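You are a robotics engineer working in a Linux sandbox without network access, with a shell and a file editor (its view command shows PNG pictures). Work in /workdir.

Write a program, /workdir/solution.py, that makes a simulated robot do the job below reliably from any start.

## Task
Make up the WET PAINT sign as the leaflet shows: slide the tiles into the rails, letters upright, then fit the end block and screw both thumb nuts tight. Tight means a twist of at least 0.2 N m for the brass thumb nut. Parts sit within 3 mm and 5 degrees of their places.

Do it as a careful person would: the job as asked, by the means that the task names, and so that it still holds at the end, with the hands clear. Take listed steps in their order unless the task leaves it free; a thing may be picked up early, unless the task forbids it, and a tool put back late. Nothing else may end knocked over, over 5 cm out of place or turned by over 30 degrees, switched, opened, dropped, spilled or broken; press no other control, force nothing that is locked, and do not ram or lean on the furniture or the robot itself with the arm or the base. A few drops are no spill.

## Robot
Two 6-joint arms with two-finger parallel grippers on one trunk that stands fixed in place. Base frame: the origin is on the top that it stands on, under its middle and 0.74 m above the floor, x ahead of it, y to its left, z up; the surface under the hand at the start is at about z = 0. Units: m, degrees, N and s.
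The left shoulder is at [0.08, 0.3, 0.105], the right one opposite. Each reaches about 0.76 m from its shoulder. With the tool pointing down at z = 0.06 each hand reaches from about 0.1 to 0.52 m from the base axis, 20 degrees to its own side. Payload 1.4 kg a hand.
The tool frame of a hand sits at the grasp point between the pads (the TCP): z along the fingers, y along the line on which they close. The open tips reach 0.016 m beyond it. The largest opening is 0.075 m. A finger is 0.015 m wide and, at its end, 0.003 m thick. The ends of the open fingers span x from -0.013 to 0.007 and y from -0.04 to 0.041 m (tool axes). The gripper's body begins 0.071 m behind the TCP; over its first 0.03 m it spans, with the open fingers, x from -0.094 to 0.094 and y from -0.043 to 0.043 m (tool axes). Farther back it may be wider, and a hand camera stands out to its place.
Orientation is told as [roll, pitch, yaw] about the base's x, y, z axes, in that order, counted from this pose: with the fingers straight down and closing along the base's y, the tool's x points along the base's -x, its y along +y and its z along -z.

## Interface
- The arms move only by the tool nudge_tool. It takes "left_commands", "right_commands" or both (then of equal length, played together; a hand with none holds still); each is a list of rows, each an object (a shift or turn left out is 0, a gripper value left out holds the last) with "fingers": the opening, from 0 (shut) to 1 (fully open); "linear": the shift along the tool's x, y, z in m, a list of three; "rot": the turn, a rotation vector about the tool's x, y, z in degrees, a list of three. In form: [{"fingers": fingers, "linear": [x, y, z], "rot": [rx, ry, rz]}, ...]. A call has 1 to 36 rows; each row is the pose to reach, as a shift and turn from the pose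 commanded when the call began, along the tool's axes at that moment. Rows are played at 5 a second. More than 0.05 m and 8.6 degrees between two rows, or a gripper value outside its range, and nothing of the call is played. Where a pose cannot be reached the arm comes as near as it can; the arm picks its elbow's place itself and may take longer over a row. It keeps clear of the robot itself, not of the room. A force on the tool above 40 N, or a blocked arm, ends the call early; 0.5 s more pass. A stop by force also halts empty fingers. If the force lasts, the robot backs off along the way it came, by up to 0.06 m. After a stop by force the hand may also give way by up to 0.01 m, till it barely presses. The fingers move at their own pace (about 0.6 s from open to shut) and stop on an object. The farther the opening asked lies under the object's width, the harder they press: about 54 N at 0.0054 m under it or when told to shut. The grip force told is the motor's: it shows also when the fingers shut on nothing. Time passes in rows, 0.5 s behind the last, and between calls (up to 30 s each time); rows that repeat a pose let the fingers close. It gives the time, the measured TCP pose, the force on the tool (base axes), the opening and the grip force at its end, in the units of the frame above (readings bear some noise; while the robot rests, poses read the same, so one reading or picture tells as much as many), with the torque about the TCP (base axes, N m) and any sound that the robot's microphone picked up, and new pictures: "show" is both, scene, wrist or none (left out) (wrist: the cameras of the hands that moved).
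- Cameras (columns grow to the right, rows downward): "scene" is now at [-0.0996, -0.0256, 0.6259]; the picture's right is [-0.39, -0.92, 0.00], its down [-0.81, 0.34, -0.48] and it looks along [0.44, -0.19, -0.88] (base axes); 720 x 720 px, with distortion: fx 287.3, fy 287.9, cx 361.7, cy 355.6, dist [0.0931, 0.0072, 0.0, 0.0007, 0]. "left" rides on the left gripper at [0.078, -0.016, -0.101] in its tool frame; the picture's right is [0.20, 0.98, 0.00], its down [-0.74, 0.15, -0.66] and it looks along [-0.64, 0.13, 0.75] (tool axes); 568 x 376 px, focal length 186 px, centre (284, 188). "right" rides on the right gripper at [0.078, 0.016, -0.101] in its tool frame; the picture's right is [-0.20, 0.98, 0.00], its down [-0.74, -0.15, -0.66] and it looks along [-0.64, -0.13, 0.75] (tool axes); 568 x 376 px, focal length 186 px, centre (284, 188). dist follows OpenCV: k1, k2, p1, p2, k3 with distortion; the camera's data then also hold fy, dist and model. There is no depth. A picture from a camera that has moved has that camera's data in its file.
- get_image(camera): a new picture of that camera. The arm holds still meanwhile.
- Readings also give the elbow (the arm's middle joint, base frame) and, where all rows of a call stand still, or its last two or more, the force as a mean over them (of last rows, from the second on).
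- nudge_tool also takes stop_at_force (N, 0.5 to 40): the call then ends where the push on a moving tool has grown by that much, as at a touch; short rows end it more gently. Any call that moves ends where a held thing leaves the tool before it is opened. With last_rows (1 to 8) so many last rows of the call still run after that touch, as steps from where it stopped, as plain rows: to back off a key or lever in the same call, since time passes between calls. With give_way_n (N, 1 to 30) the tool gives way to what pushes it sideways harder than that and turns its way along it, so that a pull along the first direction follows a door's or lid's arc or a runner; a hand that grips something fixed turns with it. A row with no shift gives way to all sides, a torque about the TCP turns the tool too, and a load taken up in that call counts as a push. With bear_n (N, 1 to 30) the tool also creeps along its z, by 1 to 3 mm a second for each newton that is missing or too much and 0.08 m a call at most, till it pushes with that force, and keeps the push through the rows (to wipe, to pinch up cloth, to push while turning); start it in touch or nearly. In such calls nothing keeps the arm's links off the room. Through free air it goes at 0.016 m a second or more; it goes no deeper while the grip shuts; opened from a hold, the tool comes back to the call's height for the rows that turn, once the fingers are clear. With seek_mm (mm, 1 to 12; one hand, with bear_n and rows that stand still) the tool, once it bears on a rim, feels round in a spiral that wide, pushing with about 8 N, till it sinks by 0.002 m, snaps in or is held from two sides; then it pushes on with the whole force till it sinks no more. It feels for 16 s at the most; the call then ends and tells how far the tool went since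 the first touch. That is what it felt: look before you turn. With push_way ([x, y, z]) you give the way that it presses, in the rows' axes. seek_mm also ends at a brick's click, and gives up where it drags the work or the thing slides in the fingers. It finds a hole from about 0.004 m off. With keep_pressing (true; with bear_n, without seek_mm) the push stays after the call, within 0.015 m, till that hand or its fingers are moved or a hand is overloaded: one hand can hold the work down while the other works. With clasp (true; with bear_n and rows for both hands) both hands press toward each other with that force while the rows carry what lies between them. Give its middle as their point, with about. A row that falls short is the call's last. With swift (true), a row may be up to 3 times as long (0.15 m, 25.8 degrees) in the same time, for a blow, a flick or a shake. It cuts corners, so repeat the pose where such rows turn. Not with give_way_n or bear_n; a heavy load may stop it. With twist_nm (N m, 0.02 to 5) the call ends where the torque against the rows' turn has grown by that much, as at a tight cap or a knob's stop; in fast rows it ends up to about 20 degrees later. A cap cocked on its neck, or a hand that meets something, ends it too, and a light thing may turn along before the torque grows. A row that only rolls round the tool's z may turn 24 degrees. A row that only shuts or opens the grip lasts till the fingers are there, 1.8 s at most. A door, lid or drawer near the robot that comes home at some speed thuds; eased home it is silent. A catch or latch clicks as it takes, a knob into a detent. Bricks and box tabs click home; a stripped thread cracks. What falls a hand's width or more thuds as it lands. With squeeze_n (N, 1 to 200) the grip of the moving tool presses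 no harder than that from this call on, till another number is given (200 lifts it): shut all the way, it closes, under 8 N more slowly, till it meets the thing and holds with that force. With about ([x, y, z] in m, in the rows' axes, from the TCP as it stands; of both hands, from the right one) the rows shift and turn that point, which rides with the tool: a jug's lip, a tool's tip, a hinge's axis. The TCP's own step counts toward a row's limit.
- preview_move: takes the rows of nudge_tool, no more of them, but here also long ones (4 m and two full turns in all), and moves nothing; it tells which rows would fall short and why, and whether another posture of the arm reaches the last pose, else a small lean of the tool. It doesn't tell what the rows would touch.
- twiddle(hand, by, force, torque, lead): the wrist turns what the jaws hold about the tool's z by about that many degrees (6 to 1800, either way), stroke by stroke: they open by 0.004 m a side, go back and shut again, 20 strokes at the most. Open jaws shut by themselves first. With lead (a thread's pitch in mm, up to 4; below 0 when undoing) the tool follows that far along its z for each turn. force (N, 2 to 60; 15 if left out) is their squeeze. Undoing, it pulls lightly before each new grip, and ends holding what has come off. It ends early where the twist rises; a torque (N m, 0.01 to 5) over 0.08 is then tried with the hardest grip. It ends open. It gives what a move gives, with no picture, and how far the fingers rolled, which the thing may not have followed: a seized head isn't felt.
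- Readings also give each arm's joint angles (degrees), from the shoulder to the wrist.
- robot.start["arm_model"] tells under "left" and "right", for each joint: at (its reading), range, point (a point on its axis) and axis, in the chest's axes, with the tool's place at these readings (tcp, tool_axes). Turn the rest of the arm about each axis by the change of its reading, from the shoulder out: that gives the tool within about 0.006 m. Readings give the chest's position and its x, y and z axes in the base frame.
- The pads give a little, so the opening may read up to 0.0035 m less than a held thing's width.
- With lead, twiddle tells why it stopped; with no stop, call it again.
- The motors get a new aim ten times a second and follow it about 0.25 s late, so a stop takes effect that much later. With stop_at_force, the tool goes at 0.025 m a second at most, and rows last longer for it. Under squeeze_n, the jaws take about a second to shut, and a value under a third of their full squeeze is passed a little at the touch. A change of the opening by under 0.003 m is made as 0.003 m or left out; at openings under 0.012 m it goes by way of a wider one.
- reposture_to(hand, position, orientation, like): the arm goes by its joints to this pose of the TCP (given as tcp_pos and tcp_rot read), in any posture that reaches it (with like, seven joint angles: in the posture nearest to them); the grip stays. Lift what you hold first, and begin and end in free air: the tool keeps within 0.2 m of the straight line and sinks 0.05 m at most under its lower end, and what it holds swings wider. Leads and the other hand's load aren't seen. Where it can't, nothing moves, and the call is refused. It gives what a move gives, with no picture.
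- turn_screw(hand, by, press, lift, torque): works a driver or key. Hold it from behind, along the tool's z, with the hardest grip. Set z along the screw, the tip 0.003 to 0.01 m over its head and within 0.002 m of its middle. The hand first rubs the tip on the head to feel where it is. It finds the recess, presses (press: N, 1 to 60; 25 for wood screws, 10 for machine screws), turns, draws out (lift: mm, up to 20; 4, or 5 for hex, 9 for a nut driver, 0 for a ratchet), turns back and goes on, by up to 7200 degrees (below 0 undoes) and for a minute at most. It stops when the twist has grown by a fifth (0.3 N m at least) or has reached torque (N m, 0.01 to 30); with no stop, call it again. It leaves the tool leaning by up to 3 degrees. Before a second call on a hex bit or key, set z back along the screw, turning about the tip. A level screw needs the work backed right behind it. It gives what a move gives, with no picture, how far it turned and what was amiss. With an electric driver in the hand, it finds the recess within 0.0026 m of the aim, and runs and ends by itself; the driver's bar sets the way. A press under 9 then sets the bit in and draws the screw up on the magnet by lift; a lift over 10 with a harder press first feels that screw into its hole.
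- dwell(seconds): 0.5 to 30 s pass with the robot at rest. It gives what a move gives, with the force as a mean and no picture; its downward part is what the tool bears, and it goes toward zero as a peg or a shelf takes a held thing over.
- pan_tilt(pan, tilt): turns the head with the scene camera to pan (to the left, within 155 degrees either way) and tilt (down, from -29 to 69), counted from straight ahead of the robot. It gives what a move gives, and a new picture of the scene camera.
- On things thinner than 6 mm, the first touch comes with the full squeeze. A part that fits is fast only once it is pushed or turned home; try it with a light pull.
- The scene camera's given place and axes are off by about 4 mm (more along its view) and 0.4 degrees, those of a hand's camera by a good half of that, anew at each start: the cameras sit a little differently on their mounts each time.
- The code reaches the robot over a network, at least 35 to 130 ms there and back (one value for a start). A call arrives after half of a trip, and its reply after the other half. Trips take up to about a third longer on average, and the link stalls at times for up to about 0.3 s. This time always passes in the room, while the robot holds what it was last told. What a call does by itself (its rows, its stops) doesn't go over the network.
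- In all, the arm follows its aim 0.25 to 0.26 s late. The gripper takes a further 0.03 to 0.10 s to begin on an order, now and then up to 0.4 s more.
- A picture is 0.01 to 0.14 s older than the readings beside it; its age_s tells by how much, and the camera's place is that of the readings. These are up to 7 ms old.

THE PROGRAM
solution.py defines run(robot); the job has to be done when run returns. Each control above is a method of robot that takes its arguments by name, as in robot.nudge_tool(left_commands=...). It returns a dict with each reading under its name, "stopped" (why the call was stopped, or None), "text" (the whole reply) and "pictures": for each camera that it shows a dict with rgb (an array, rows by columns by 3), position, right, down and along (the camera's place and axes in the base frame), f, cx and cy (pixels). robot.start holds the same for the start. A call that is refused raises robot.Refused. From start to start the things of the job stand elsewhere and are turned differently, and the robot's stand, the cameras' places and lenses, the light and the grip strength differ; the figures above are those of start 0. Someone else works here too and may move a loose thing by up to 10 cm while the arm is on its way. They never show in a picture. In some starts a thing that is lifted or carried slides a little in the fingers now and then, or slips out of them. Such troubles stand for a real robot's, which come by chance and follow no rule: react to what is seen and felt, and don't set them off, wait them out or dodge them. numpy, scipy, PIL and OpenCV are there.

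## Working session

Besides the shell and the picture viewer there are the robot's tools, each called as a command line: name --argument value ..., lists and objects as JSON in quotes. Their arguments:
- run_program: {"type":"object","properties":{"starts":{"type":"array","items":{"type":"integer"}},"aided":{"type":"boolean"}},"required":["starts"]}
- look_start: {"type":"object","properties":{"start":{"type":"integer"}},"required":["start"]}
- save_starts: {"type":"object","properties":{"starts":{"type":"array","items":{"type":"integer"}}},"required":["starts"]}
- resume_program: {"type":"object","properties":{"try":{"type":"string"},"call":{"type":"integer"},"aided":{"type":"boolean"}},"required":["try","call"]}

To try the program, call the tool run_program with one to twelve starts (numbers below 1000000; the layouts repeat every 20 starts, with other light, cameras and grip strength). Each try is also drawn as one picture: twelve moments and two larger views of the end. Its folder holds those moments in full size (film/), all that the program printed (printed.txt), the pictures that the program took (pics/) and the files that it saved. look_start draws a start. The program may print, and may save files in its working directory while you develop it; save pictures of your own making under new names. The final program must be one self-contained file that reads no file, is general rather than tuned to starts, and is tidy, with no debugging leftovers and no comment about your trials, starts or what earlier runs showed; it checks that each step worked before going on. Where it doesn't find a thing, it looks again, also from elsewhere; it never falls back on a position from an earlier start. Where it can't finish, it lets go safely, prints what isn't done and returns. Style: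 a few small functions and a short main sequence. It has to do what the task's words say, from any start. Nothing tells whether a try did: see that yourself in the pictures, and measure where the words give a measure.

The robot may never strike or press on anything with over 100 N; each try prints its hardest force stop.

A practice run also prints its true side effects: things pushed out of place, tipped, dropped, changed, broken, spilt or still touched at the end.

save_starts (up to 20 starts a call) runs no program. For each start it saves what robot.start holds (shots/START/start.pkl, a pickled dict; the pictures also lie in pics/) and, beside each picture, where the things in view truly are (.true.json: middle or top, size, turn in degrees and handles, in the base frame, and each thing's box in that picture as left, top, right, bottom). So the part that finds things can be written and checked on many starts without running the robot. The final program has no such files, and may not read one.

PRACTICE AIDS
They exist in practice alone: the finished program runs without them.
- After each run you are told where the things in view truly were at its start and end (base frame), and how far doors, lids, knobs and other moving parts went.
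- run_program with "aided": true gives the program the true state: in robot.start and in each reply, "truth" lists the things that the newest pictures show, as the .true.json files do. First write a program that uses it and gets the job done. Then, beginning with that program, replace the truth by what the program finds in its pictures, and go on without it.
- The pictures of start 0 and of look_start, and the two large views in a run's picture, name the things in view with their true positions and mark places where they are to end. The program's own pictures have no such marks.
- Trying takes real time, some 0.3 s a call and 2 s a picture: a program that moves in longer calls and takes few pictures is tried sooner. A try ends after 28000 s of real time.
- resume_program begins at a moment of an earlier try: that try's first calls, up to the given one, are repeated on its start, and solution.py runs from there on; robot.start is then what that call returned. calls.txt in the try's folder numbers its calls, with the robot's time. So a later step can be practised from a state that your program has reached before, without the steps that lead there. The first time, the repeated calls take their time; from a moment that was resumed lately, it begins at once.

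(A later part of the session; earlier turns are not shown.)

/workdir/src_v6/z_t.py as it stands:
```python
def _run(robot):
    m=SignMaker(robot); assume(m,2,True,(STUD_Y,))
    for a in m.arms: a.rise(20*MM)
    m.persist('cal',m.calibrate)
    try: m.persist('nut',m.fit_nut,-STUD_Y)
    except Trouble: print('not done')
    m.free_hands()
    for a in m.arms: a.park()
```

run_program --starts '[400,401,402,403,404,405,406,407,408,409]'

```text
start 400: the program ran to its end; ended at 1460 s after 790 calls; force stops 0; side effects: none; picture: runs/045_start400/film.png
truly, at the start (base frame, m): railed sign board middle [0.305, -0.224, 0.019], turned 41.0 degrees; diamond tile middle [0.434, 0.081, 0.011], turned -88.0 degrees; letter w tile middle [0.465, -0.526, 0.011], turned -97.0 degrees; letter e tile middle [0.345, 0.169, 0.011], turned -88.0 degrees; letter t tile middle [0.262, 0.076, 0.011], turned -88.0 degrees; diamond tile middle [0.371, -0.59, 0.011], turned -97.0 degrees; letter p tile middle [0.259, 0.166, 0.011], turned -88.0 degrees; letter a tile middle [0.457, -0.6, 0.011], turned -97.0 degrees; letter i tile middle [0.431, 0.171, 0.011], turned -88.0 degrees; letter n tile middle [0.348, 0.079, 0.011], turned -88.0 degrees; letter t tile middle [0.38, -0.516, 0.011], turned -97.0 degrees; end block middle [0.392, -0.67, 0.01], turned -97.0 degrees; brass thumb nut middle [0.106, -0.461, 0.007], turned -152.0 degrees; brass thumb nut middle [0.257, -0.564, 0.011], turned -47.0 degrees; tile tray middle [0.346, 0.124, 0.007], turned -88.0 degrees; end block tray middle [0.371, -0.593, 0.007], turned -97.0 degrees
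truly, at the end (base frame, m): railed sign board middle [0.305, -0.224, 0.019], turned 41.0 degrees; diamond tile middle [0.214, -0.254, 0.021], turned 41.0 degrees; letter w tile middle [0.247, -0.226, 0.021], turned 41.0 degrees; letter e tile middle [0.28, -0.197, 0.021], turned 41.0 degrees; letter t tile middle [0.314, -0.168, 0.021], turned 41.0 degrees; diamond tile middle [0.347, -0.14, 0.021], turned 41.0 degrees; letter p tile middle [0.26, -0.309, 0.021], turned 41.0 degrees; letter a tile middle [0.294, -0.281, 0.021], turned 41.0 degrees; letter i tile middle [0.327, -0.252, 0.021], turned 41.0 degrees; letter n tile middle [0.361, -0.224, 0.021], turned 41.0 degrees; letter t tile middle [0.395, -0.195, 0.021], turned 41.0 degrees; end block middle [0.408, -0.136, 0.02], turned -139.0 degrees; brass thumb nut middle [0.456, -0.192, 0.033], turned 125.0 degrees; brass thumb nut middle [0.36, -0.079, 0.033], turned -69.0 degrees; end block tray middle [0.371, -0.593, 0.007], turned -97.0 degrees; orange t-shirt middle [0.297, -0.84, 0.035], its own corners (two of the hem, then the upper outer ends) [[0.216, -0.835, 0.002], [0.292, -0.817, 0.001], [0.313, -0.938, 0.001], [0.236, -0.767, 0.003]], the middle of its top edge [0.389, -0.893, 0.002], 17% lying open
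The sign is made up.

start 401: the program ran to its end; ended at 1472 s after 795 calls; force stops 0; side effects: none; picture: runs/045_start401/film.png
truly, at the start (base frame, m): railed sign board middle [0.308, -0.21, 0.019], turned 116.0 degrees; diamond tile middle [0.452, 0.074, 0.011], turned -91.0 degrees; letter w tile middle [0.451, -0.458, 0.011], turned -90.0 degrees; letter e tile middle [0.368, 0.166, 0.011], turned -91.0 degrees; letter t tile middle [0.28, 0.077, 0.011], turned -91.0 degrees; diamond tile middle [0.365, -0.534, 0.011], turned -90.0 degrees; letter p tile middle [0.282, 0.167, 0.011], turned -91.0 degrees; letter a tile middle [0.451, -0.533, 0.011], turned -90.0 degrees; letter i tile middle [0.454, 0.164, 0.011], turned -91.0 degrees; letter n tile middle [0.366, 0.076, 0.011], turned -91.0 degrees; letter t tile middle [0.365, -0.459, 0.011], turned -90.0 degrees; end block middle [0.395, -0.611, 0.01], turned -90.0 degrees; brass thumb nut middle [0.299, -0.514, 0.011], turned -6.0 degrees; brass thumb nut middle [0.123, -0.431, 0.007], turned 46.0 degrees; end block tray middle [0.365, -0.537, 0.007], turned -90.0 degrees; tile tray middle [0.367, 0.121, 0.007], turned -91.0 degrees
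truly, at the end (base frame, m): railed sign board middle [0.309, -0.209, 0.019], turned 116.0 degrees; diamond tile middle [0.315, -0.305, 0.021], turned 116.0 degrees; letter w tile middle [0.296, -0.265, 0.021], turned 116.0 degrees; letter e tile middle [0.276, -0.226, 0.021], turned 116.0 degrees; letter t tile middle [0.257, -0.186, 0.021], turned 116.0 degrees; diamond tile middle [0.238, -0.147, 0.021], turned 116.0 degrees; letter p tile middle [0.379, -0.274, 0.021], turned 116.0 degrees; letter a tile middle [0.36, -0.234, 0.021], turned 116.0 degrees; letter i tile middle [0.341, -0.194, 0.021], turned 116.0 degrees; letter n tile middle [0.322, -0.155, 0.021], turned 116.0 degrees; letter t tile middle [0.303, -0.115, 0.021], turned 116.0 degrees; end block middle [0.249, -0.086, 0.02], turned -64.0 degrees; brass thumb nut middle [0.182, -0.119, 0.033], turned -72.0 degrees; brass thumb nut middle [0.316, -0.054, 0.033], turned -52.0 degrees; end block tray middle [0.365, -0.537, 0.007], turned -90.0 degrees; orange t-shirt middle [0.297, -0.84, 0.035], its own corners (two of the hem, then the upper outer ends) [[0.216, -0.835, 0.002], [0.292, -0.817, 0.001], [0.313, -0.938, 0.001], [0.236, -0.767, 0.003]], the middle of its top edge [0.389, -0.893, 0.002], 17% lying open
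The sign is made up.

start 402: the program ran to its end; ended at 1571 s after 939 calls; force stops 0; side effects: none; picture: runs/045_start402/film.png
truly, at the start (base frame, m): railed sign board middle [0.362, -0.144, 0.019], turned -104.0 degrees; diamond tile middle [0.45, 0.154, 0.011], turned -95.0 degrees; letter w tile middle [0.396, -0.449, 0.011], turned -76.0 degrees; letter e tile middle [0.371, 0.251, 0.011], turned -95.0 degrees; letter t tile middle [0.278, 0.169, 0.011], turned -95.0 degrees; diamond tile middle [0.331, -0.543, 0.011], turned -76.0 degrees; letter p tile middle [0.286, 0.258, 0.011], turned -95.0 degrees; letter a tile middle [0.414, -0.521, 0.011], turned -76.0 degrees; letter i tile middle [0.457, 0.244, 0.011], turned -95.0 degrees; letter n tile middle [0.364, 0.162, 0.011], turned -95.0 degrees; letter t tile middle [0.312, -0.47, 0.011], turned -76.0 degrees; end block middle [0.379, -0.61, 0.01], turned -76.0 degrees; brass thumb nut middle [0.27, -0.362, 0.007], turned -42.0 degrees; brass thumb nut middle [0.144, -0.313, 0.007], turned -163.0 degrees; tile tray middle [0.368, 0.206, 0.007], turned -95.0 degrees; end block tray middle [0.332, -0.546, 0.007], turned -76.0 degrees
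truly, at the end (base frame, m): railed sign board middle [0.362, -0.145, 0.019], turned -104.0 degrees; diamond tile middle [0.375, -0.238, 0.021], turned -104.0 degrees; letter w tile middle [0.408, -0.11, 0.021], turned -104.0 degrees; letter e tile middle [0.397, -0.153, 0.021], turned -104.0 degrees; letter t tile middle [0.306, -0.221, 0.021], turned -104.0 degrees; diamond tile middle [0.418, -0.067, 0.021], turned -104.0 degrees; letter p tile middle [0.348, -0.05, 0.021], turned -104.0 degrees; letter a tile middle [0.338, -0.092, 0.021], turned -104.0 degrees; letter i tile middle [0.327, -0.135, 0.021], turned -104.0 degrees; letter n tile middle [0.317, -0.178, 0.021], turned -104.0 degrees; letter t tile middle [0.386, -0.195, 0.021], turned -104.0 degrees; end block middle [0.329, -0.278, 0.02], turned -104.0 degrees; brass thumb nut middle [0.4, -0.295, 0.033], turned 1.0 degrees; brass thumb nut middle [0.257, -0.259, 0.033], turned -121.0 degrees; end block tray middle [0.332, -0.546, 0.007], turned -76.0 degrees; orange t-shirt middle [0.297, -0.79, 0.035], its own corners (two of the hem, then the upper outer ends) [[0.216, -0.785, 0.002], [0.292, -0.767, 0.001], [0.313, -0.888, 0.001], [0.236, -0.717, 0.003]], the middle of its top edge [0.389, -0.843, 0.002], 17% lying open
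tile 5 of *WET*: the * is not where it was
The sign is made up.

start 403: the program ran to its end; ended at 1598 s after 1013 calls; force stops 0; side effects: none; picture: runs/045_start403/film.png
truly, at the start (base frame, m): railed sign board middle [0.3, 0.074, 0.019], turned -148.0 degrees; diamond tile middle [0.424, 0.416, 0.011], turned -88.0 degrees; letter w tile middle [0.46, -0.195, 0.011], turned -81.0 degrees; letter e tile middle [0.335, 0.503, 0.011], turned -88.0 degrees; letter t tile middle [0.252, 0.411, 0.011], turned -88.0 degrees; diamond tile middle [0.387, -0.282, 0.011], turned -81.0 degrees; letter p tile middle [0.249, 0.501, 0.011], turned -88.0 degrees; letter a tile middle [0.472, -0.269, 0.011], turned -81.0 degrees; letter i tile middle [0.421, 0.506, 0.011], turned -88.0 degrees; letter n tile middle [0.338, 0.413, 0.011], turned -88.0 degrees; letter t tile middle [0.375, -0.208, 0.011], turned -81.0 degrees; end block middle [0.428, -0.354, 0.01], turned -81.0 degrees; brass thumb nut middle [0.253, -0.116, 0.007], turned 81.0 degrees; brass thumb nut middle [0.069, -0.171, 0.007], turned -136.0 degrees; end block tray middle [0.387, -0.285, 0.007], turned -81.0 degrees; tile tray middle [0.336, 0.458, 0.007], turned -88.0 degrees
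truly, at the end (base frame, m): railed sign board middle [0.299, 0.075, 0.019], turned -149.0 degrees; diamond tile middle [0.244, -0.001, 0.021], turned -148.0 degrees; letter w tile middle [0.356, 0.068, 0.021], turned -148.0 degrees; letter e tile middle [0.318, 0.045, 0.021], turned -148.0 degrees; letter t tile middle [0.206, 0.06, 0.021], turned -148.0 degrees; diamond tile middle [0.394, 0.091, 0.021], turned -148.0 degrees; letter p tile middle [0.356, 0.152, 0.021], turned -148.0 degrees; letter a tile middle [0.318, 0.129, 0.021], turned -148.0 degrees; letter i tile middle [0.281, 0.106, 0.021], turned -148.0 degrees; letter n tile middle [0.243, 0.083, 0.021], turned -148.0 degrees; letter t tile middle [0.281, 0.022, 0.021], turned -148.0 degrees; end block middle [0.182, 0.004, 0.02], turned 32.0 degrees; brass thumb nut middle [0.221, -0.06, 0.033], turned 79.0 degrees; brass thumb nut middle [0.144, 0.067, 0.033], turned -101.0 degrees; orange t-shirt middle [0.297, -0.54, 0.035], its own corners (two of the hem, then the upper outer ends) [[0.216, -0.535, 0.002], [0.292, -0.517, 0.001], [0.313, -0.638, 0.001], [0.236, -0.467, 0.003]], the middle of its top edge [0.389, -0.593, 0.002], 17% lying open; tile tray middle [0.336, 0.458, 0.007], turned -88.0 degrees
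tile 3 of *WET*: the E has been moved
The sign is made up.

start 404: the program ran to its end; ended at 2182 s after 1069 calls; force stops 0; side effects: none; picture: runs/045_start404/film.png
truly, at the start (base frame, m): railed sign board middle [0.393, -0.105, 0.019], turned 87.0 degrees; diamond tile middle [0.418, 0.169, 0.011], turned -85.0 degrees; letter w tile middle [0.438, -0.38, 0.011], turned -89.0 degrees; letter e tile middle [0.325, 0.252, 0.011], turned -85.0 degrees; letter t tile middle [0.247, 0.155, 0.011], turned -85.0 degrees; diamond tile middle [0.354, -0.457, 0.011], turned -89.0 degrees; letter p tile middle [0.239, 0.244, 0.011], turned -85.0 degrees; letter a tile middle [0.44, -0.455, 0.011], turned -89.0 degrees; letter i tile middle [0.411, 0.259, 0.011], turned -85.0 degrees; letter n tile middle [0.333, 0.162, 0.011], turned -85.0 degrees; letter t tile middle [0.352, -0.382, 0.011], turned -89.0 degrees; end block middle [0.386, -0.533, 0.01], turned -89.0 degrees; brass thumb nut middle [0.247, -0.275, 0.007], turned -129.0 degrees; tile tray middle [0.329, 0.207, 0.007], turned -85.0 degrees; end block tray middle [0.354, -0.46, 0.007], turned -89.0 degrees; wet paint sign leaflet middle [0.623, -0.082, 0.133], turned -90.0 degrees
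truly, at the end (base frame, m): railed sign board middle [0.393, -0.105, 0.019], turned 86.0 degrees; diamond tile middle [0.352, -0.192, 0.021], turned 86.0 degrees; letter w tile middle [0.354, -0.148, 0.021], turned 86.0 degrees; letter e tile middle [0.357, -0.104, 0.021], turned 86.0 degrees; letter t tile middle [0.36, -0.06, 0.021], turned 86.0 degrees; diamond tile middle [0.363, -0.016, 0.021], turned 86.0 degrees; letter p tile middle [0.424, -0.196, 0.021], turned 87.0 degrees; letter a tile middle [0.427, -0.152, 0.021], turned 87.0 degrees; letter i tile middle [0.429, -0.108, 0.021], turned 87.0 degrees; letter n tile middle [0.432, -0.064, 0.021], turned 87.0 degrees; letter t tile middle [0.435, -0.02, 0.021], turned 87.0 degrees; end block middle [0.402, 0.031, 0.02], turned -94.0 degrees; brass thumb nut middle [0.306, -0.251, 0.033], turned -134.0 degrees; brass thumb nut middle [0.328, 0.036, 0.033], turned 150.0 degrees; orange t-shirt middle [0.297, -0.74, 0.035], its own corners (two of the hem, then the upper outer ends) [[0.216, -0.735, 0.002], [0.292, -0.717, 0.001], [0.313, -0.838, 0.001], [0.236, -0.667, 0.003]], the middle of its top edge [0.389, -0.793, 0.002], 17% lying open; end block tray middle [0.354, -0.46, 0.007], turned -89.0 degrees
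a thumb nut: a part slipped out of the right hand
a thumb nut: no nut part is to be found
a thumb nut: no nut part is to be found
a thumb nut: no nut part is to be found
a thumb nut: the nut is not where it was
a thumb nut: the nut is not where it was
a thumb nut: the nut is not where it was
a thumb nut: no nut part is to be found
Not done: a thumb nut and what follows it.

start 405: the program ran to its end; ended at 1510 s after 842 calls; force stops 0; side effects: none; picture: runs/045_start405/film.png
truly, at the start (base frame, m): railed sign board middle [0.32, -0.156, 0.019], turned -94.0 degrees; diamond tile middle [0.423, 0.16, 0.011], turned -88.0 degrees; letter w tile middle [0.469, -0.461, 0.011], turned -87.0 degrees; letter e tile middle [0.334, 0.247, 0.011], turned -88.0 degrees; letter t tile middle [0.251, 0.153, 0.011], turned -88.0 degrees; diamond tile middle [0.387, -0.54, 0.011], turned -87.0 degrees; letter p tile middle [0.248, 0.243, 0.011], turned -88.0 degrees; letter a tile middle [0.473, -0.535, 0.011], turned -87.0 degrees; letter i tile middle [0.419, 0.25, 0.011], turned -88.0 degrees; letter n tile middle [0.337, 0.157, 0.011], turned -88.0 degrees; letter t tile middle [0.383, -0.465, 0.011], turned -87.0 degrees; end block middle [0.42, -0.615, 0.01], turned -87.0 degrees; brass thumb nut middle [0.302, -0.492, 0.011], turned 51.0 degrees; brass thumb nut middle [0.307, -0.357, 0.007], turned -93.0 degrees; tile tray middle [0.335, 0.202, 0.007], turned -88.0 degrees; end block tray middle [0.387, -0.543, 0.007], turned -87.0 degrees
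truly, at the end (base frame, m): railed sign board middle [0.321, -0.157, 0.019], turned -93.0 degrees; diamond tile middle [0.353, -0.246, 0.021], turned -93.0 degrees; letter w tile middle [0.36, -0.114, 0.021], turned -93.0 degrees; letter e tile middle [0.357, -0.158, 0.021], turned -93.0 degrees; letter t tile middle [0.28, -0.241, 0.021], turned -93.0 degrees; diamond tile middle [0.362, -0.07, 0.021], turned -93.0 degrees; letter p tile middle [0.291, -0.066, 0.021], turned -93.0 degrees; letter a tile middle [0.288, -0.11, 0.021], turned -93.0 degrees; letter i tile middle [0.286, -0.154, 0.021], turned -93.0 degrees; letter n tile middle [0.283, -0.198, 0.021], turned -93.0 degrees; letter t tile middle [0.355, -0.202, 0.021], turned -93.0 degrees; end block middle [0.314, -0.294, 0.02], turned -93.0 degrees; brass thumb nut middle [0.24, -0.289, 0.033], turned 107.0 degrees; brass thumb nut middle [0.387, -0.297, 0.033], turned -41.0 degrees; orange t-shirt middle [0.297, -0.79, 0.035], its own corners (two of the hem, then the upper outer ends) [[0.216, -0.785, 0.002], [0.292, -0.767, 0.001], [0.313, -0.888, 0.001], [0.236, -0.717, 0.003]], the middle of its top edge [0.389, -0.843, 0.002], 17% lying open; end block tray middle [0.387, -0.543, 0.007], turned -87.0 degrees
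the end block: a part slipped out of the right hand
The sign is made up.

start 406: the program ran to its end; ended at 1579 s after 835 calls; force stops 0; side effects: none; picture: runs/045_start406/film.png
truly, at the start (base frame, m): railed sign board middle [0.333, -0.097, 0.019], turned -81.0 degrees; diamond tile middle [0.449, 0.19, 0.011], turned -100.0 degrees; letter w tile middle [0.484, -0.4, 0.011], turned -89.0 degrees; letter e tile middle [0.38, 0.294, 0.011], turned -100.0 degrees; letter t tile middle [0.28, 0.221, 0.011], turned -100.0 degrees; diamond tile middle [0.399, -0.477, 0.011], turned -89.0 degrees; letter p tile middle [0.296, 0.309, 0.011], turned -100.0 degrees; letter a tile middle [0.485, -0.475, 0.011], turned -89.0 degrees; letter i tile middle [0.465, 0.279, 0.011], turned -100.0 degrees; letter n tile middle [0.364, 0.205, 0.011], turned -100.0 degrees; letter t tile middle [0.398, -0.402, 0.011], turned -89.0 degrees; end block middle [0.431, -0.553, 0.01], turned -89.0 degrees; brass thumb nut middle [0.233, -0.313, 0.007], turned 47.0 degrees; brass thumb nut middle [0.286, -0.418, 0.011], turned 158.0 degrees; tile tray middle [0.372, 0.25, 0.007], turned -100.0 degrees; end block tray middle [0.399, -0.48, 0.007], turned -89.0 degrees
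truly, at the end (base frame, m): railed sign board middle [0.334, -0.096, 0.019], turned -80.0 degrees; diamond tile middle [0.385, -0.176, 0.021], turned -80.0 degrees; letter w tile middle [0.363, -0.046, 0.021], turned -80.0 degrees; letter e tile middle [0.37, -0.09, 0.021], turned -80.0 degrees; letter t tile middle [0.314, -0.188, 0.021], turned -80.0 degrees; diamond tile middle [0.355, -0.003, 0.021], turned -81.0 degrees; letter p tile middle [0.284, -0.015, 0.021], turned -80.0 degrees; letter a tile middle [0.292, -0.058, 0.021], turned -80.0 degrees; letter i tile middle [0.299, -0.102, 0.021], turned -80.0 degrees; letter n tile middle [0.306, -0.145, 0.021], turned -80.0 degrees; letter t tile middle [0.377, -0.133, 0.021], turned -80.0 degrees; end block middle [0.357, -0.232, 0.02], turned -80.0 degrees; brass thumb nut middle [0.43, -0.219, 0.033], turned 110.0 degrees; brass thumb nut middle [0.284, -0.243, 0.033], turned -134.0 degrees; orange t-shirt middle [0.297, -0.74, 0.035], its own corners (two of the hem, then the upper outer ends) [[0.216, -0.735, 0.002], [0.292, -0.717, 0.001], [0.313, -0.838, 0.001], [0.236, -0.667, 0.003]], the middle of its top edge [0.389, -0.793, 0.002], 17% lying open; end block tray middle [0.399, -0.48, 0.007], turned -89.0 degrees
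The sign is made up.

start 407: the program ran to its end; ended at 1655 s after 950 calls; force stops 0; side effects: none; picture: runs/045_start407/film.png
truly, at the start (base frame, m): railed sign board middle [0.253, -0.006, 0.019], turned -161.0 degrees; diamond tile middle [0.35, 0.264, 0.011], turned -94.0 degrees; letter w tile middle [0.378, -0.375, 0.011], turned -95.0 degrees; letter e tile middle [0.27, 0.359, 0.011], turned -94.0 degrees; letter t tile middle [0.179, 0.275, 0.011], turned -94.0 degrees; diamond tile middle [0.286, -0.442, 0.011], turned -95.0 degrees; letter p tile middle [0.184, 0.365, 0.011], turned -94.0 degrees; letter a tile middle [0.371, -0.449, 0.011], turned -95.0 degrees; letter i tile middle [0.356, 0.354, 0.011], turned -94.0 degrees; letter n tile middle [0.264, 0.27, 0.011], turned -94.0 degrees; letter t tile middle [0.293, -0.367, 0.011], turned -95.0 degrees; end block middle [0.309, -0.521, 0.01], turned -95.0 degrees; brass thumb nut middle [0.206, -0.232, 0.007], turned -95.0 degrees; tile tray middle [0.267, 0.314, 0.007], turned -94.0 degrees; wet paint sign leaflet middle [0.554, -0.183, 0.133], turned -91.0 degrees; end block tray middle [0.286, -0.445, 0.007], turned -95.0 degrees
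truly, at the end (base frame, m): railed sign board middle [0.254, -0.005, 0.019], turned -162.0 degrees; diamond tile middle [0.35, -0.012, 0.021], turned -162.0 degrees; letter w tile middle [0.308, -0.025, 0.021], turned -162.0 degrees; letter e tile middle [0.266, -0.039, 0.021], turned -162.0 degrees; letter t tile middle [0.224, -0.053, 0.021], turned -162.0 degrees; diamond tile middle [0.182, -0.067, 0.021], turned -162.0 degrees; letter p tile middle [0.327, 0.056, 0.021], turned -162.0 degrees; letter a tile middle [0.285, 0.043, 0.021], turned -162.0 degrees; letter i tile middle [0.243, 0.029, 0.021], turned -162.0 degrees; letter n tile middle [0.202, 0.015, 0.021], turned -162.0 degrees; letter t tile middle [0.16, 0.001, 0.021], turned -162.0 degrees; end block middle [0.124, -0.047, 0.02], turned 18.0 degrees; brass thumb nut middle [0.101, 0.022, 0.033], turned 17.0 degrees; brass thumb nut middle [0.148, -0.118, 0.033], turned -106.0 degrees; orange t-shirt middle [0.247, -0.69, 0.035], its own corners (two of the hem, then the upper outer ends) [[0.166, -0.685, 0.002], [0.242, -0.667, 0.001], [0.263, -0.788, 0.001], [0.186, -0.617, 0.003]], the middle of its top edge [0.339, -0.743, 0.002], 17% lying open; end block tray middle [0.286, -0.445, 0.007], turned -95.0 degrees
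The sign is made up.

start 408: the program ran to its end; ended at 1556 s after 839 calls; force stops 0; side effects: none; picture: runs/045_start408/film.png
truly, at the start (base frame, m): railed sign board middle [0.262, -0.098, 0.019], turned 174.0 degrees; diamond tile middle [0.426, 0.102, 0.011], turned -93.0 degrees; letter w tile middle [0.401, -0.38, 0.011], turned -86.0 degrees; letter e tile middle [0.344, 0.196, 0.011], turned -93.0 degrees; letter t tile middle [0.254, 0.11, 0.011], turned -93.0 degrees; diamond tile middle [0.32, -0.461, 0.011], turned -86.0 degrees; letter p tile middle [0.258, 0.2, 0.011], turned -93.0 degrees; letter a tile middle [0.406, -0.455, 0.011], turned -86.0 degrees; letter i tile middle [0.43, 0.192, 0.011], turned -93.0 degrees; letter n tile middle [0.34, 0.106, 0.011], turned -93.0 degrees; letter t tile middle [0.315, -0.386, 0.011], turned -86.0 degrees; end block middle [0.355, -0.536, 0.01], turned -86.0 degrees; brass thumb nut middle [0.211, -0.399, 0.011], turned 118.0 degrees; brass thumb nut middle [0.23, -0.47, 0.011], turned 94.0 degrees; end block tray middle [0.32, -0.464, 0.007], turned -86.0 degrees; tile tray middle [0.342, 0.151, 0.007], turned -93.0 degrees
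truly, at the end (base frame, m): railed sign board middle [0.261, -0.098, 0.019], turned 174.0 degrees; diamond tile middle [0.346, -0.143, 0.021], turned 174.0 degrees; letter w tile middle [0.302, -0.138, 0.021], turned 174.0 degrees; letter e tile middle [0.259, -0.134, 0.021], turned 174.0 degrees; letter t tile middle [0.215, -0.13, 0.021], turned 174.0 degrees; diamond tile middle [0.171, -0.125, 0.021], turned 174.0 degrees; letter p tile middle [0.353, -0.071, 0.021], turned 174.0 degrees; letter a tile middle [0.309, -0.067, 0.021], turned 174.0 degrees; letter i tile middle [0.265, -0.062, 0.021], turned 174.0 degrees; letter n tile middle [0.222, -0.058, 0.021], turned 174.0 degrees; letter t tile middle [0.178, -0.054, 0.021], turned 174.0 degrees; end block middle [0.125, -0.084, 0.02], turned -6.0 degrees; brass thumb nut middle [0.118, -0.159, 0.033], turned 85.0 degrees; brass thumb nut middle [0.133, -0.011, 0.033], turned 58.0 degrees; end block tray middle [0.32, -0.464, 0.007], turned -86.0 degrees; orange t-shirt middle [0.297, -0.74, 0.035], its own corners (two of the hem, then the upper outer ends) [[0.216, -0.735, 0.002], [0.292, -0.717, 0.001], [0.313, -0.838, 0.001], [0.236, -0.667, 0.003]], the middle of its top edge [0.389, -0.793, 0.002], 17% lying open
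The sign is made up.

start 409: the program ran to its end; ended at 1763 s after 955 calls; force stops 0; side effects: none; picture: runs/045_start409/film.png
truly, at the start (base frame, m): railed sign board middle [0.279, 0.121, 0.019], turned -5.0 degrees; diamond tile middle [0.437, 0.405, 0.011], turned -81.0 degrees; letter w tile middle [0.465, -0.187, 0.011], turned -85.0 degrees; letter e tile middle [0.338, 0.481, 0.011], turned -81.0 degrees; letter t tile middle [0.267, 0.379, 0.011], turned -81.0 degrees; diamond tile middle [0.386, -0.269, 0.011], turned -85.0 degrees; letter p tile middle [0.253, 0.467, 0.011], turned -81.0 degrees; letter a tile middle [0.471, -0.262, 0.011], turned -85.0 degrees; letter i tile middle [0.423, 0.494, 0.011], turned -81.0 degrees; letter n tile middle [0.352, 0.392, 0.011], turned -81.0 degrees; letter t tile middle [0.38, -0.194, 0.011], turned -85.0 degrees; end block middle [0.421, -0.343, 0.01], turned -85.0 degrees; brass thumb nut middle [0.267, -0.191, 0.011], turned -125.0 degrees; brass thumb nut middle [0.12, -0.132, 0.007], turned -35.0 degrees; end block tray middle [0.386, -0.272, 0.007], turned -85.0 degrees; tile tray middle [0.345, 0.436, 0.007], turned -81.0 degrees
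truly, at the end (base frame, m): railed sign board middle [0.281, 0.121, 0.019], turned -5.0 degrees; diamond tile middle [0.195, 0.164, 0.021], turned -5.0 degrees; letter w tile middle [0.239, 0.16, 0.021], turned -5.0 degrees; letter e tile middle [0.283, 0.157, 0.021], turned -5.0 degrees; letter t tile middle [0.364, 0.077, 0.021], turned -5.0 degrees; diamond tile middle [0.37, 0.149, 0.021], turned -5.0 degrees; letter p tile middle [0.189, 0.093, 0.021], turned -5.0 degrees; letter a tile middle [0.233, 0.088, 0.021], turned -5.0 degrees; letter i tile middle [0.277, 0.084, 0.021], turned -5.0 degrees; letter n tile middle [0.32, 0.081, 0.021], turned -5.0 degrees; letter t tile middle [0.327, 0.153, 0.021], turned -5.0 degrees; end block middle [0.417, 0.109, 0.02], turned -5.0 degrees; brass thumb nut middle [0.423, 0.183, 0.033], turned 4.0 degrees; brass thumb nut middle [0.41, 0.035, 0.033], turned -134.0 degrees; orange t-shirt middle [0.297, -0.54, 0.035], its own corners (two of the hem, then the upper outer ends) [[0.216, -0.535, 0.002], [0.292, -0.517, 0.001], [0.313, -0.638, 0.001], [0.236, -0.467, 0.003]], the middle of its top edge [0.389, -0.593, 0.002], 17% lying open; tile tray middle [0.345, 0.436, 0.007], turned -81.0 degrees
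tile 4 of PAINT: the N has been moved
The sign is made up.
```

```bash
cd /workdir && ls runs/045_start404 && ls runs/045_start404/pics | tail -60 | tr '\n' ' ' && cat runs/045_start404/printed.txt && grep -n "" runs/045_start404/calls.txt | tail -5 | cut -c1-200
```

```text
calls.txt
film
film.png
pics
printed.txt
solution.py
896_left.json 896_left.png 898_left.json 898_left.png 900_left.json 900_left.png 907_scene.json 907_scene.png 910_right.json 910_right.png 912_right.json 912_right.png 915_right.json 915_right.png 918_right.json 918_right.png 920_right.json 920_right.png 926_left.json 926_left.png 930_left.json 930_left.png 933_left.json 933_left.png 935_left.json 935_left.png 937_left.json 937_left.png 944_scene.json 944_scene.png 947_right.json 947_right.png 949_right.json 949_right.png 952_right.json 952_right.png 955_right.json 955_right.png 957_right.json 957_right.png 963_left.json 963_left.png 967_left.json 967_left.png 970_left.json 970_left.png 972_left.json 972_left.png 974_left.json 974_left.png 981_scene.json 981_scene.png 984_right.json 984_right.png 986_right.json 986_right.png 989_right.json 989_right.png 992_right.json 992_right.png a thumb nut: a part slipped out of the right hand
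a thumb nut: no nut part is to be found
a thumb nut: no nut part is to be found
a thumb nut: no nut part is to be found
a thumb nut: the nut is not where it was
a thumb nut: the nut is not where it was
a thumb nut: the nut is not where it was
a thumb nut: no nut part is to be found
Not done: a thumb nut and what follows it.
1065:1065 2176.6 s nudge_tool
1066:1066 2177.3 s reposture_to
1067:1067 2180.9 s nudge_tool
1068:1068 2181.7 s nudge_tool
1069:1069 2182.4 s reposture_to
```

View /workdir/runs/045_start404/film.png

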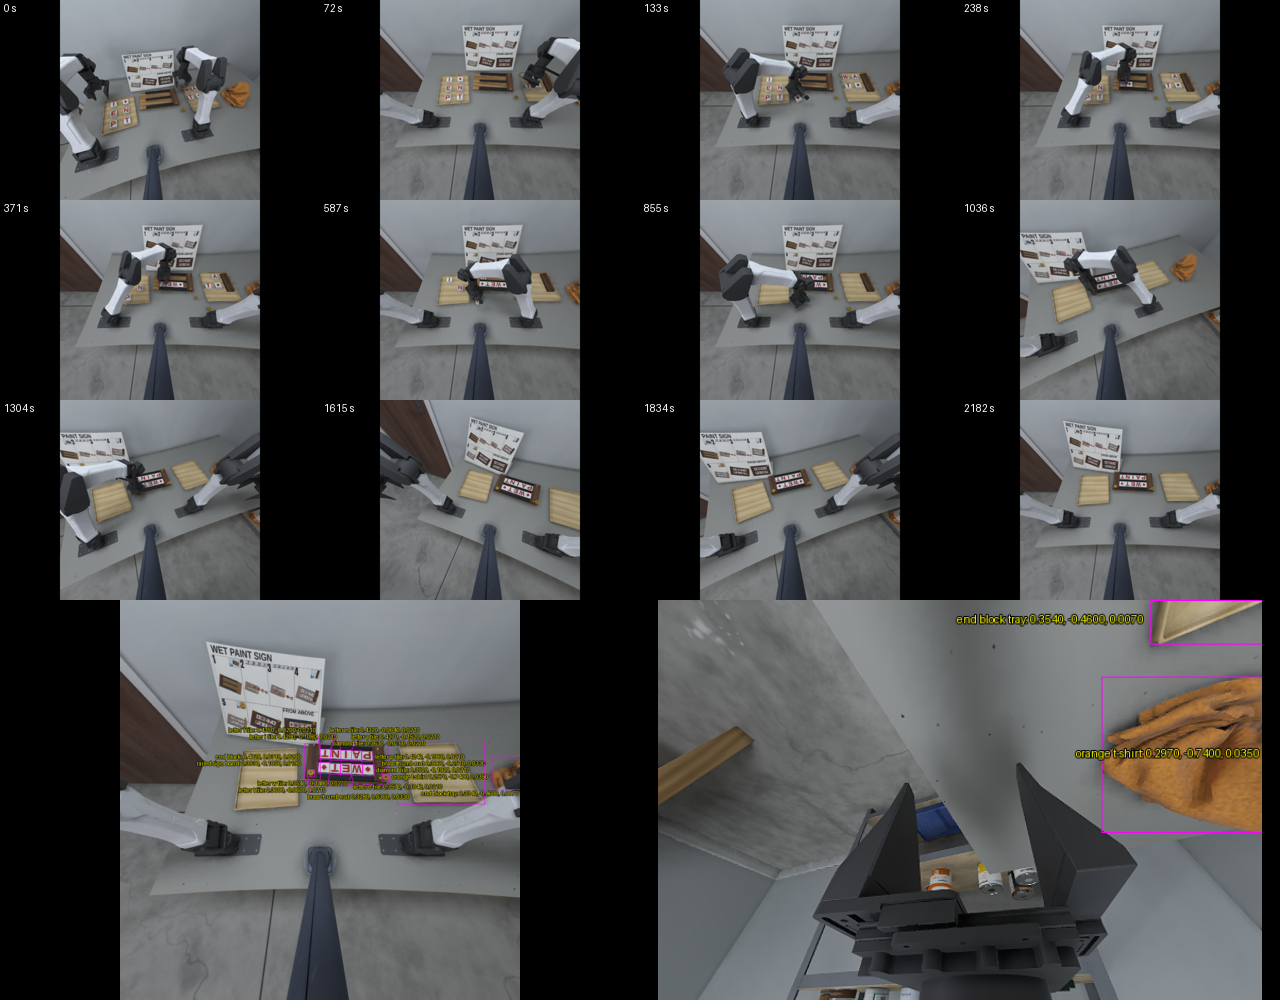

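```bash
cd /workdir && ls runs/045_start404/pics | grep png | sort -n | awk -F_ '$1>720' | tr '\n' ' '; echo; sed -n 735,800p runs/045_start404/calls.txt | tr '\n' ';'
```

```text
724_right.png 726_right.png 731_right.png 739_right.png 751_left.png 759_left.png 770_left.png 778_left.png 788_left.png 796_left.png 805_left.png 814_left.png 822_left.png 831_left.png 840_left.png 854_left.png 865_left.png 873_right.png 875_right.png 878_right.png 881_right.png 883_right.png 889_left.png 893_left.png 896_left.png 898_left.png 900_left.png 907_scene.png 910_right.png 912_right.png 915_right.png 918_right.png 920_right.png 926_left.png 930_left.png 933_left.png 935_left.png 937_left.png 944_scene.png 947_right.png 949_right.png 952_right.png 955_right.png 957_right.png 963_left.png 967_left.png 970_left.png 972_left.png 974_left.png 981_scene.png 984_right.png 986_right.png 989_right.png 992_right.png 1005_left.png 1014_scene.png 1016_left.png 1018_left.png 1020_left.png 1025_right.png 1027_right.png 1029_right.png 1035_right.png 1037_right.png 1040_right.png 1044_right.png 1057_right.png 1065_scene.png 1068_right.png 1070_right.png 1073_right.png 1076_right.png 1088_left.png 1096_scene.png 1099_right.png 1101_right.png 1104_right.png 1107_right.png 1109_right.png 1114_left.png 1117_left.png 1120_left.png 1122_left.png 1124_left.png 
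735 1161.1 s get_image;736 1162.8 s nudge_tool;737 1163.6 s nudge_tool;738 1164.6 s nudge_tool;739 1174.8 s nudge_tool;740 1175.8 s nudge_tool;741 1183.6 s nudge_tool;742 1184.4 s nudge_tool;743 1184.4 s get_image;744 1186.2 s nudge_tool;745 1187.0 s nudge_tool;746 1187.8 s nudge_tool;747 1188.7 s nudge_tool;748 1201.0 s nudge_tool;749 1202.8 s nudge_tool;750 1210.6 s nudge_tool;751 1211.4 s nudge_tool;752 1211.4 s get_image;753 1213.2 s nudge_tool;754 1214.0 s nudge_tool;755 1214.9 s nudge_tool;756 1227.2 s nudge_tool;757 1228.1 s nudge_tool;758 1235.9 s nudge_tool;759 1236.7 s nudge_tool;760 1236.8 s get_image;761 1238.6 s nudge_tool;762 1239.3 s nudge_tool;763 1240.8 s nudge_tool;764 1252.0 s nudge_tool;765 1252.9 s nudge_tool;766 1260.9 s nudge_tool;767 1261.7 s nudge_tool;768 1261.7 s get_image;769 1263.5 s nudge_tool;770 1264.3 s nudge_tool;771 1265.1 s nudge_tool;772 1266.0 s nudge_tool;773 1277.5 s nudge_tool;774 1278.4 s nudge_tool;775 1286.3 s nudge_tool;776 1287.1 s nudge_tool;777 1287.2 s get_image;778 1289.0 s nudge_tool;779 1289.9 s nudge_tool;780 1290.9 s nudge_tool;781 1303.5 s nudge_tool;782 1304.9 s nudge_tool;783 1312.7 s nudge_tool;784 1313.5 s nudge_tool;785 1313.6 s get_image;786 1315.3 s nudge_tool;787 1316.1 s nudge_tool;788 1317.1 s nudge_tool;789 1327.9 s nudge_tool;790 1329.3 s nudge_tool;791 1330.7 s nudge_tool;792 1332.1 s nudge_tool;793 1333.4 s nudge_tool;794 1334.8 s nudge_tool;795 1336.2 s nudge_tool;796 1337.6 s nudge_tool;797 1338.5 s nudge_tool;798 1345.4 s nudge_tool;799 1345.5 s get_image;800 1347.2 s nudge_tool;
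```

```bash
cd /workdir && python3 - <<'E'
from PIL import Image
import json
d='runs/045_start404/pics/'
ims=[Image.open(d+n+'.png').convert('RGB') for n in ['1096_scene','1005_left','1057_right','1088_left','1099_right','1101_right']]
s=ims[0].crop((380,200,620,360)).resize((568,376),Image.LANCZOS)
ims[0]=s
W=Image.new('RGB',(568*2,376*3))
for k,im in enumerate(ims): W.paste(im,((k%2)*568,(k//2)*376))
W.save('tmp/v.png')
print(open(d+'1096_scene.json').read()[:600])
E
```

```text
{"position": [-0.095, -0.0001, 0.6253], "right": [-0.0007, -1.0, 0.0], "down": [-0.8823, 0.0006, -0.4707], "along": [0.4707, -0.0003, -0.8823], "f": 327.5, "cx": 361.7, "cy": 355.6, "fy": 328.1, "dist": [0.0931, 0.0072, 0.0, 0.0007, 0], "model": "radial", "age_s": 0.047}
```

View /workdir/tmp/v.png

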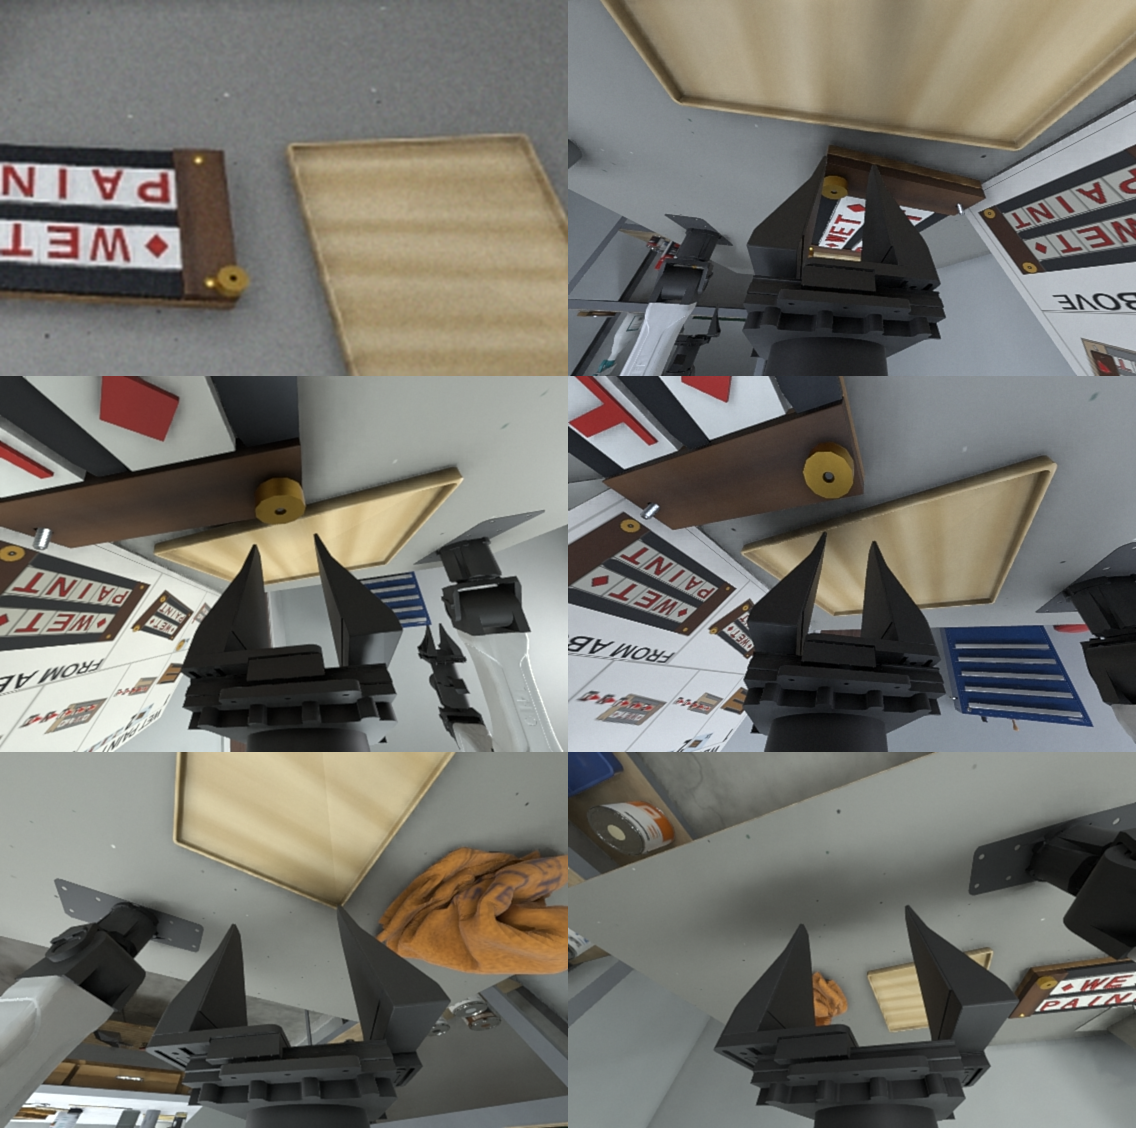

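```bash
cd /workdir && cat dev/t_find.py | head -50; ls shots | tr '\n' ' '; ls dev; cat src/z_t.py; sed -n 1,112p src/z_debug.py
```

```text
import sys,pickle,glob,time
exec(''.join(open('/workdir/src/'+f).read() for f in ('a_geometry.py','b_parts.py','c_vision.py','d_find.py')))
def kind(n): return 'board' if 'board' in n else 'tray' if 'tray' in n else 'block' if n=='end block' else 'nut' if 'nut' in n else ('*' if 'diamond' in n else n.split()[1].upper()) if 'tile' in n else None
rs=[(f[18:25],pickle.load(open(f,'rb'))[0][1]) for f in sorted(glob.glob('/workdir/runs/013*/log.pkl'))]
if len(sys.argv)>1:
    import json; rs=[]
    for n in range(20):
        r=pickle.load(open(f'/workdir/shots/{n}/start.pkl','rb')); r['truth']=json.load(open(glob.glob(f'/workdir/shots/{n}/pics/*scene.true.json')[0]))['things']; rs.append((n,r))
for f,r in rs:
    v=View(r['pictures']['scene']); T=[(kind(x['name']),x) for x in r['truth']]
    def err(k,p):
        c=[x for kk,x in T if kk==k]
        if not c: return '?'
        x=min(c,key=lambda x:norm(x['centre'][:2]-p[:2,3])); return '%d/%d%s'%(norm(x['centre'][:2]-p[:2,3])*1000,wrap(yaw_of(p)-x['yaw'],{'nut':1,'tray':180,'block':180}.get(k,360)),'' if abs(p[2,3]-x['foot_top_z'][0])<1e-3 else 'Z')
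    t0=time.time(); b=Bench()
    try: b.survey(v)
    except Trouble as e: print(f,e); continue
    print(f,len(b.things),len([k for k,_ in T if k]),' '.join('%s:%s'%(t.kind,err(t.kind,t.pose)) for t in b.things),'(%.1fs)'%(time.time()-t0))
0 1 10 11 12 13 14 15 16 17 18 19 2 3 4 5 6 7 8 9 D.pkl
D2.pkl
armfit.py
ba.py
d.txt
data.py
fric.py
fric2.py
geom.py
kin.py
lib.py
rect.py
t1.py
t_back.py
t_cam.py
t_col.py
t_ekf.py
t_find.py
t_finger.py
t_glare.py
t_ik.py
t_leaf.py
t_lens.py
t_lens2.py
t_model.py
t_model2.py
t_nut.py
t_nut2.py
t_plan.py
t_rim.py
t_shade.py
vis.py
def _run(robot):
    m=SignMaker(robot); assume(m,2,False,())
    b=m.bench; blk=Thing('block',b.seat(STUD_X,0,DECK)); b.fitted.append(blk); b.board.shape=joined(b.board,[Thing("shadow",b.seat(RAIL_END-0.5,0,DECK))])
    for a in m.arms: a.rise(20*MM)
    m.persist('cal',m.calibrate)
    for m.setbacks in range(1,7):
        try:
            m.survey(); arm=m.hover(blk)
            blk.pose,blk.doubt=like(blk.pose,b.seat(STUD_X,0,DECK),'block'),spread(.5,3,1,.3)
            m.look(arm,blk); arm.rise(20*MM)
        except Trouble as e: print('TROUBLE',e)
    try:
        m.persist('block',m.fit_block)
        for y in (STUD_Y,-STUD_Y): m.persist('nut',m.fit_nut,y)
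    except Trouble: print('not done')
    m.free_hands()
    for a in m.arms: a.park()


# ---- development only
import pickle, traceback, time as _time
np.set_printoptions(precision=1,suppress=True,linewidth=220)
_N=[0]; _T=[0,None]; _CALLS=[]
def fmt(t): return np.r_[t[:3]*1000,np.degrees(t[3:])]
def overlay(view,things,scenery,sc=2):
    im=cv2.resize(view.rgb[:,:,::-1].astype(np.uint8),None,fx=sc,fy=sc,interpolation=cv2.INTER_CUBIC)
    for t in things:
        idx,tg,n,st,_=view.edges(t,scenery,2); px=view.project(apply(t.pose,t.shape.points[idx])); off=((tg-px)*n).sum(1)
        for p,o,s in zip(px,off,st):
            x,y=((p+.5)*sc-.5).round().astype(int); im[y:y+2,x:x+2]=(0,255,0) if abs(o)<1.2 and s>.15 else (255,0,255)
    return im
class _Robot:
    def __init__(s,r): s._r=r; s.start=r.start; s.Refused=r.Refused; s.calls=0
    def __getattr__(s,name):
        def call(**k):
            r=getattr(s._r,name)(**k); s.calls+=1; _T[0]=r.get('time',_T[0]); _T[1]=r.get('truth',_T[1]); _T[2:]=[s.calls]
            if name=='nudge_tool' and (r['stopped'] and 'torque grew' not in r['stopped'] or 'out of reach' in r['text']): print('   !! call',s.calls,[l.replace('approached as far as the arm can','').replace('the arm would meet ','')[:200] for l in r['text'].split('\n') if 'stopped' in l or 'out of reach' in l])
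            if name=='nudge_tool':
                odd=[l[:200] for l in r['text'].split('\n') if not re.match(r'(time|left.|right.|chest|head pan|$)',l) and 'stopped' not in l and 'out of reach' not in l]
                if odd: print('   !! odd',s.calls,odd)
                _CALLS.append((s.calls,k,r['text']))
            if 'twist_nm' in k: print('   stroke twist',r['left_wrist_torque' if 'left_commands' in k else 'right_wrist_torque'][2])
            snd=[l for l in r['text'].split('\n') if 'sound' in l or 'heard' in l or 'thud' in l or 'crack' in l]
            if snd: print('   !! sound',s.calls,snd)
            return r
        return call
_view=Arm.view
def _v(self):
    self.last_view=_view(self); return self.last_view
Arm.view=_v
_look=Hands.look
def _l(self,arm,wanted=None):
    p0=arm.pose; g0=arm.grip; _N[0]+=1; ok='FAIL'
    try:
        r=_look(self,arm,wanted); ok=''; return r
    finally:
        v=arm.last_view; near=[t for t in self.bench.things if t is not arm.held]
        sup=[(t,v.support([t],near)) for t in near]
        im=overlay(v,near,near); h=''
        if arm.held:
            v.solids=v.solids[:3]; h=' held %s %.2f'%(fmt(twist_between(inv(g0),inv(arm.grip))),v.support([arm.held],near+[arm.held]) or 0)
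            im2=overlay(v,[arm.held],near+[arm.held]); m=(im2[...,1]==255)&(im2[...,0]==0)|(im2[...,1]==0)&(im2[...,0]==255); im[m]=im2[m]
        print(' L%d c%d %s %s%s'%(_N[0],_T[2],arm.hand[0],ok,fmt(twist_between(p0,arm.pose))),' '.join('%s%s:%.2f'%('>'*(t is wanted),t.kind,s) for t,s in sup if (t is wanted or 0<s<.55 and t.kind!='tray'))+h+''.join(' @%s'%np.array(self.bench.place_of(t)) for t in [arm.held]+self.bench.loose+self.bench.fitted[-1:] if t and (t.kind in('nut','block') or t is wanted) and abs(self.bench.place_of(t)[0]-120)<45 and abs(self.bench.place_of(t)[1])<80))
        cv2.imwrite('o%03d.jpg'%_N[0],im,[1,80])
Hands.look=_l
_pm=plan_move
def plan_move(arms,things,part,places,chance):
    c=_T[2]; arm,grip,op,goal=_pm(arms,things,part,places,chance)
    print(' plan',part.kind,(part.pose[:3,3]*1000).round(),arm.hand,'turn %.0f lean %.0f op %.0f'%(yaw_of(grip@DOWN),tilt_of(grip@DOWN),op*1000),goal if np.ndim(goal)==0 else 'relay %s %.0f'%((goal[:2,3]*1000).round(),yaw_of(goal)),'calls',_T[2]-c)
    return arm,grip,op,goal
_ps=Hands.persist
def _p(self,name,step,*a):
    print('==',name,'t=%.0f call %s'%(_T[0],_T[2:]))
    r=_ps(self,name,step,*a)
    return r
Hands.persist=_p
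_sv=Bench.survey
def _s(self,view):
    _N[0]+=1
    try: _sv(self,view)
    finally:
        print(' S%d'%_N[0],' '.join('%s%s:%.2f'%(t.kind,(t.pose[:3,3]*1000).round().astype(int).tolist() if t.kind in('board','nut','block') or t.doubt[2]>MM else '',view.support([t],self.things) or 0) for t in self.things))
        cv2.imwrite('o%03d.jpg'%_N[0],overlay(view,self.things,self.things)[240:1000],[1,85])
Bench.survey=_s
_pst=SignMaker.plan_strokes
def _pp(self,y):
    arm,grip,arc=_pst(self,y); print(' strokes',arm.hand,'lean %.0f'%tilt_of(grip@DOWN),arc[[0,-1]]); return arm,grip,arc
SignMaker.plan_strokes=_pp
_wr=SignMaker.wring
def _w(self,arm,e):
    m=_wr(self,arm,e); print('  wring %.2f/%.2f'%(m,e)); return m
SignMaker.wring=_w
_st=Arm.settle
def _se(self,goal,within,tries=8):
    c=_T[2]; m=_st(self,goal,within,tries)
    if (abs(m)>within).any(): print('   settle left',fmt(m),_T[2]-c)
    return m
Arm.settle=_se
_cal=Hands.calibrate
def _c(self):
    _cal(self)
    for a in self.arms: print(' cal',a.hand,np.degrees(a.errors[:6]),fmt(a.errors[6:12]),'lens',fmt(twist_between(np.eye(4),a.lens)),'%.2f'%a.lens_support)
Hands.calibrate=_c
_ms=Belief.measure
def _m(self,arm,view,things,wanted,effort):
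    if effort: print('   effort',effort)
    return _ms(self,arm,view,things,wanted,effort)
Belief.measure=_m
_run=run
def run(robot):
    with open('out.txt','w') as f, contextlib.redirect_stdout(f):
        t0=_time.time(); _T[2:]=[0]
        try: _run(_Robot(robot))
        except Exception: traceback.print_exc(file=f)
        pickle.dump(_CALLS,open('calls.pkl','wb'))
        print('END t=%.0f calls %d real %.0f'%(_T[0],_T[2],_time.time()-t0))
def assume(m,rows=0,block=False,nuts=()):
    b=m.bench; parts=[Thing(l,b.seat(home_x(i),y,DECK)) for w,y in ROWS[:rows] for i,l in enumerate(w)]
    if block: parts+=[Thing('block',b.seat(STUD_X,0,DECK))]
    parts+=[Thing('nut',b.seat(STUD_X,y,DECK+BLOCK_HEIGHT)) for y in nuts]; b.fix(parts)
def verbose(robot):
    can=Arm.can
    def c(self,poses,op,mg):
        pm=robot._r.preview_move; txt=[]
        class P:
            def preview_move(s,**k): r=pm(**k); txt.append(r['text']); return r
        old=self.robot; self.robot=P(); ok=can(self,poses,op,mg); self.robot=old
        print(self.hand[0],ok,np.degrees(self.angles(poses[-1])).round().astype(int),(poses[-1][:3,3]*1000).round().astype(int),re.sub(r'(, \d+)+(, \d+)',r'..\2',txt[0])[27:150].replace('\n','|')); return ok
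    Arm.can=c
```

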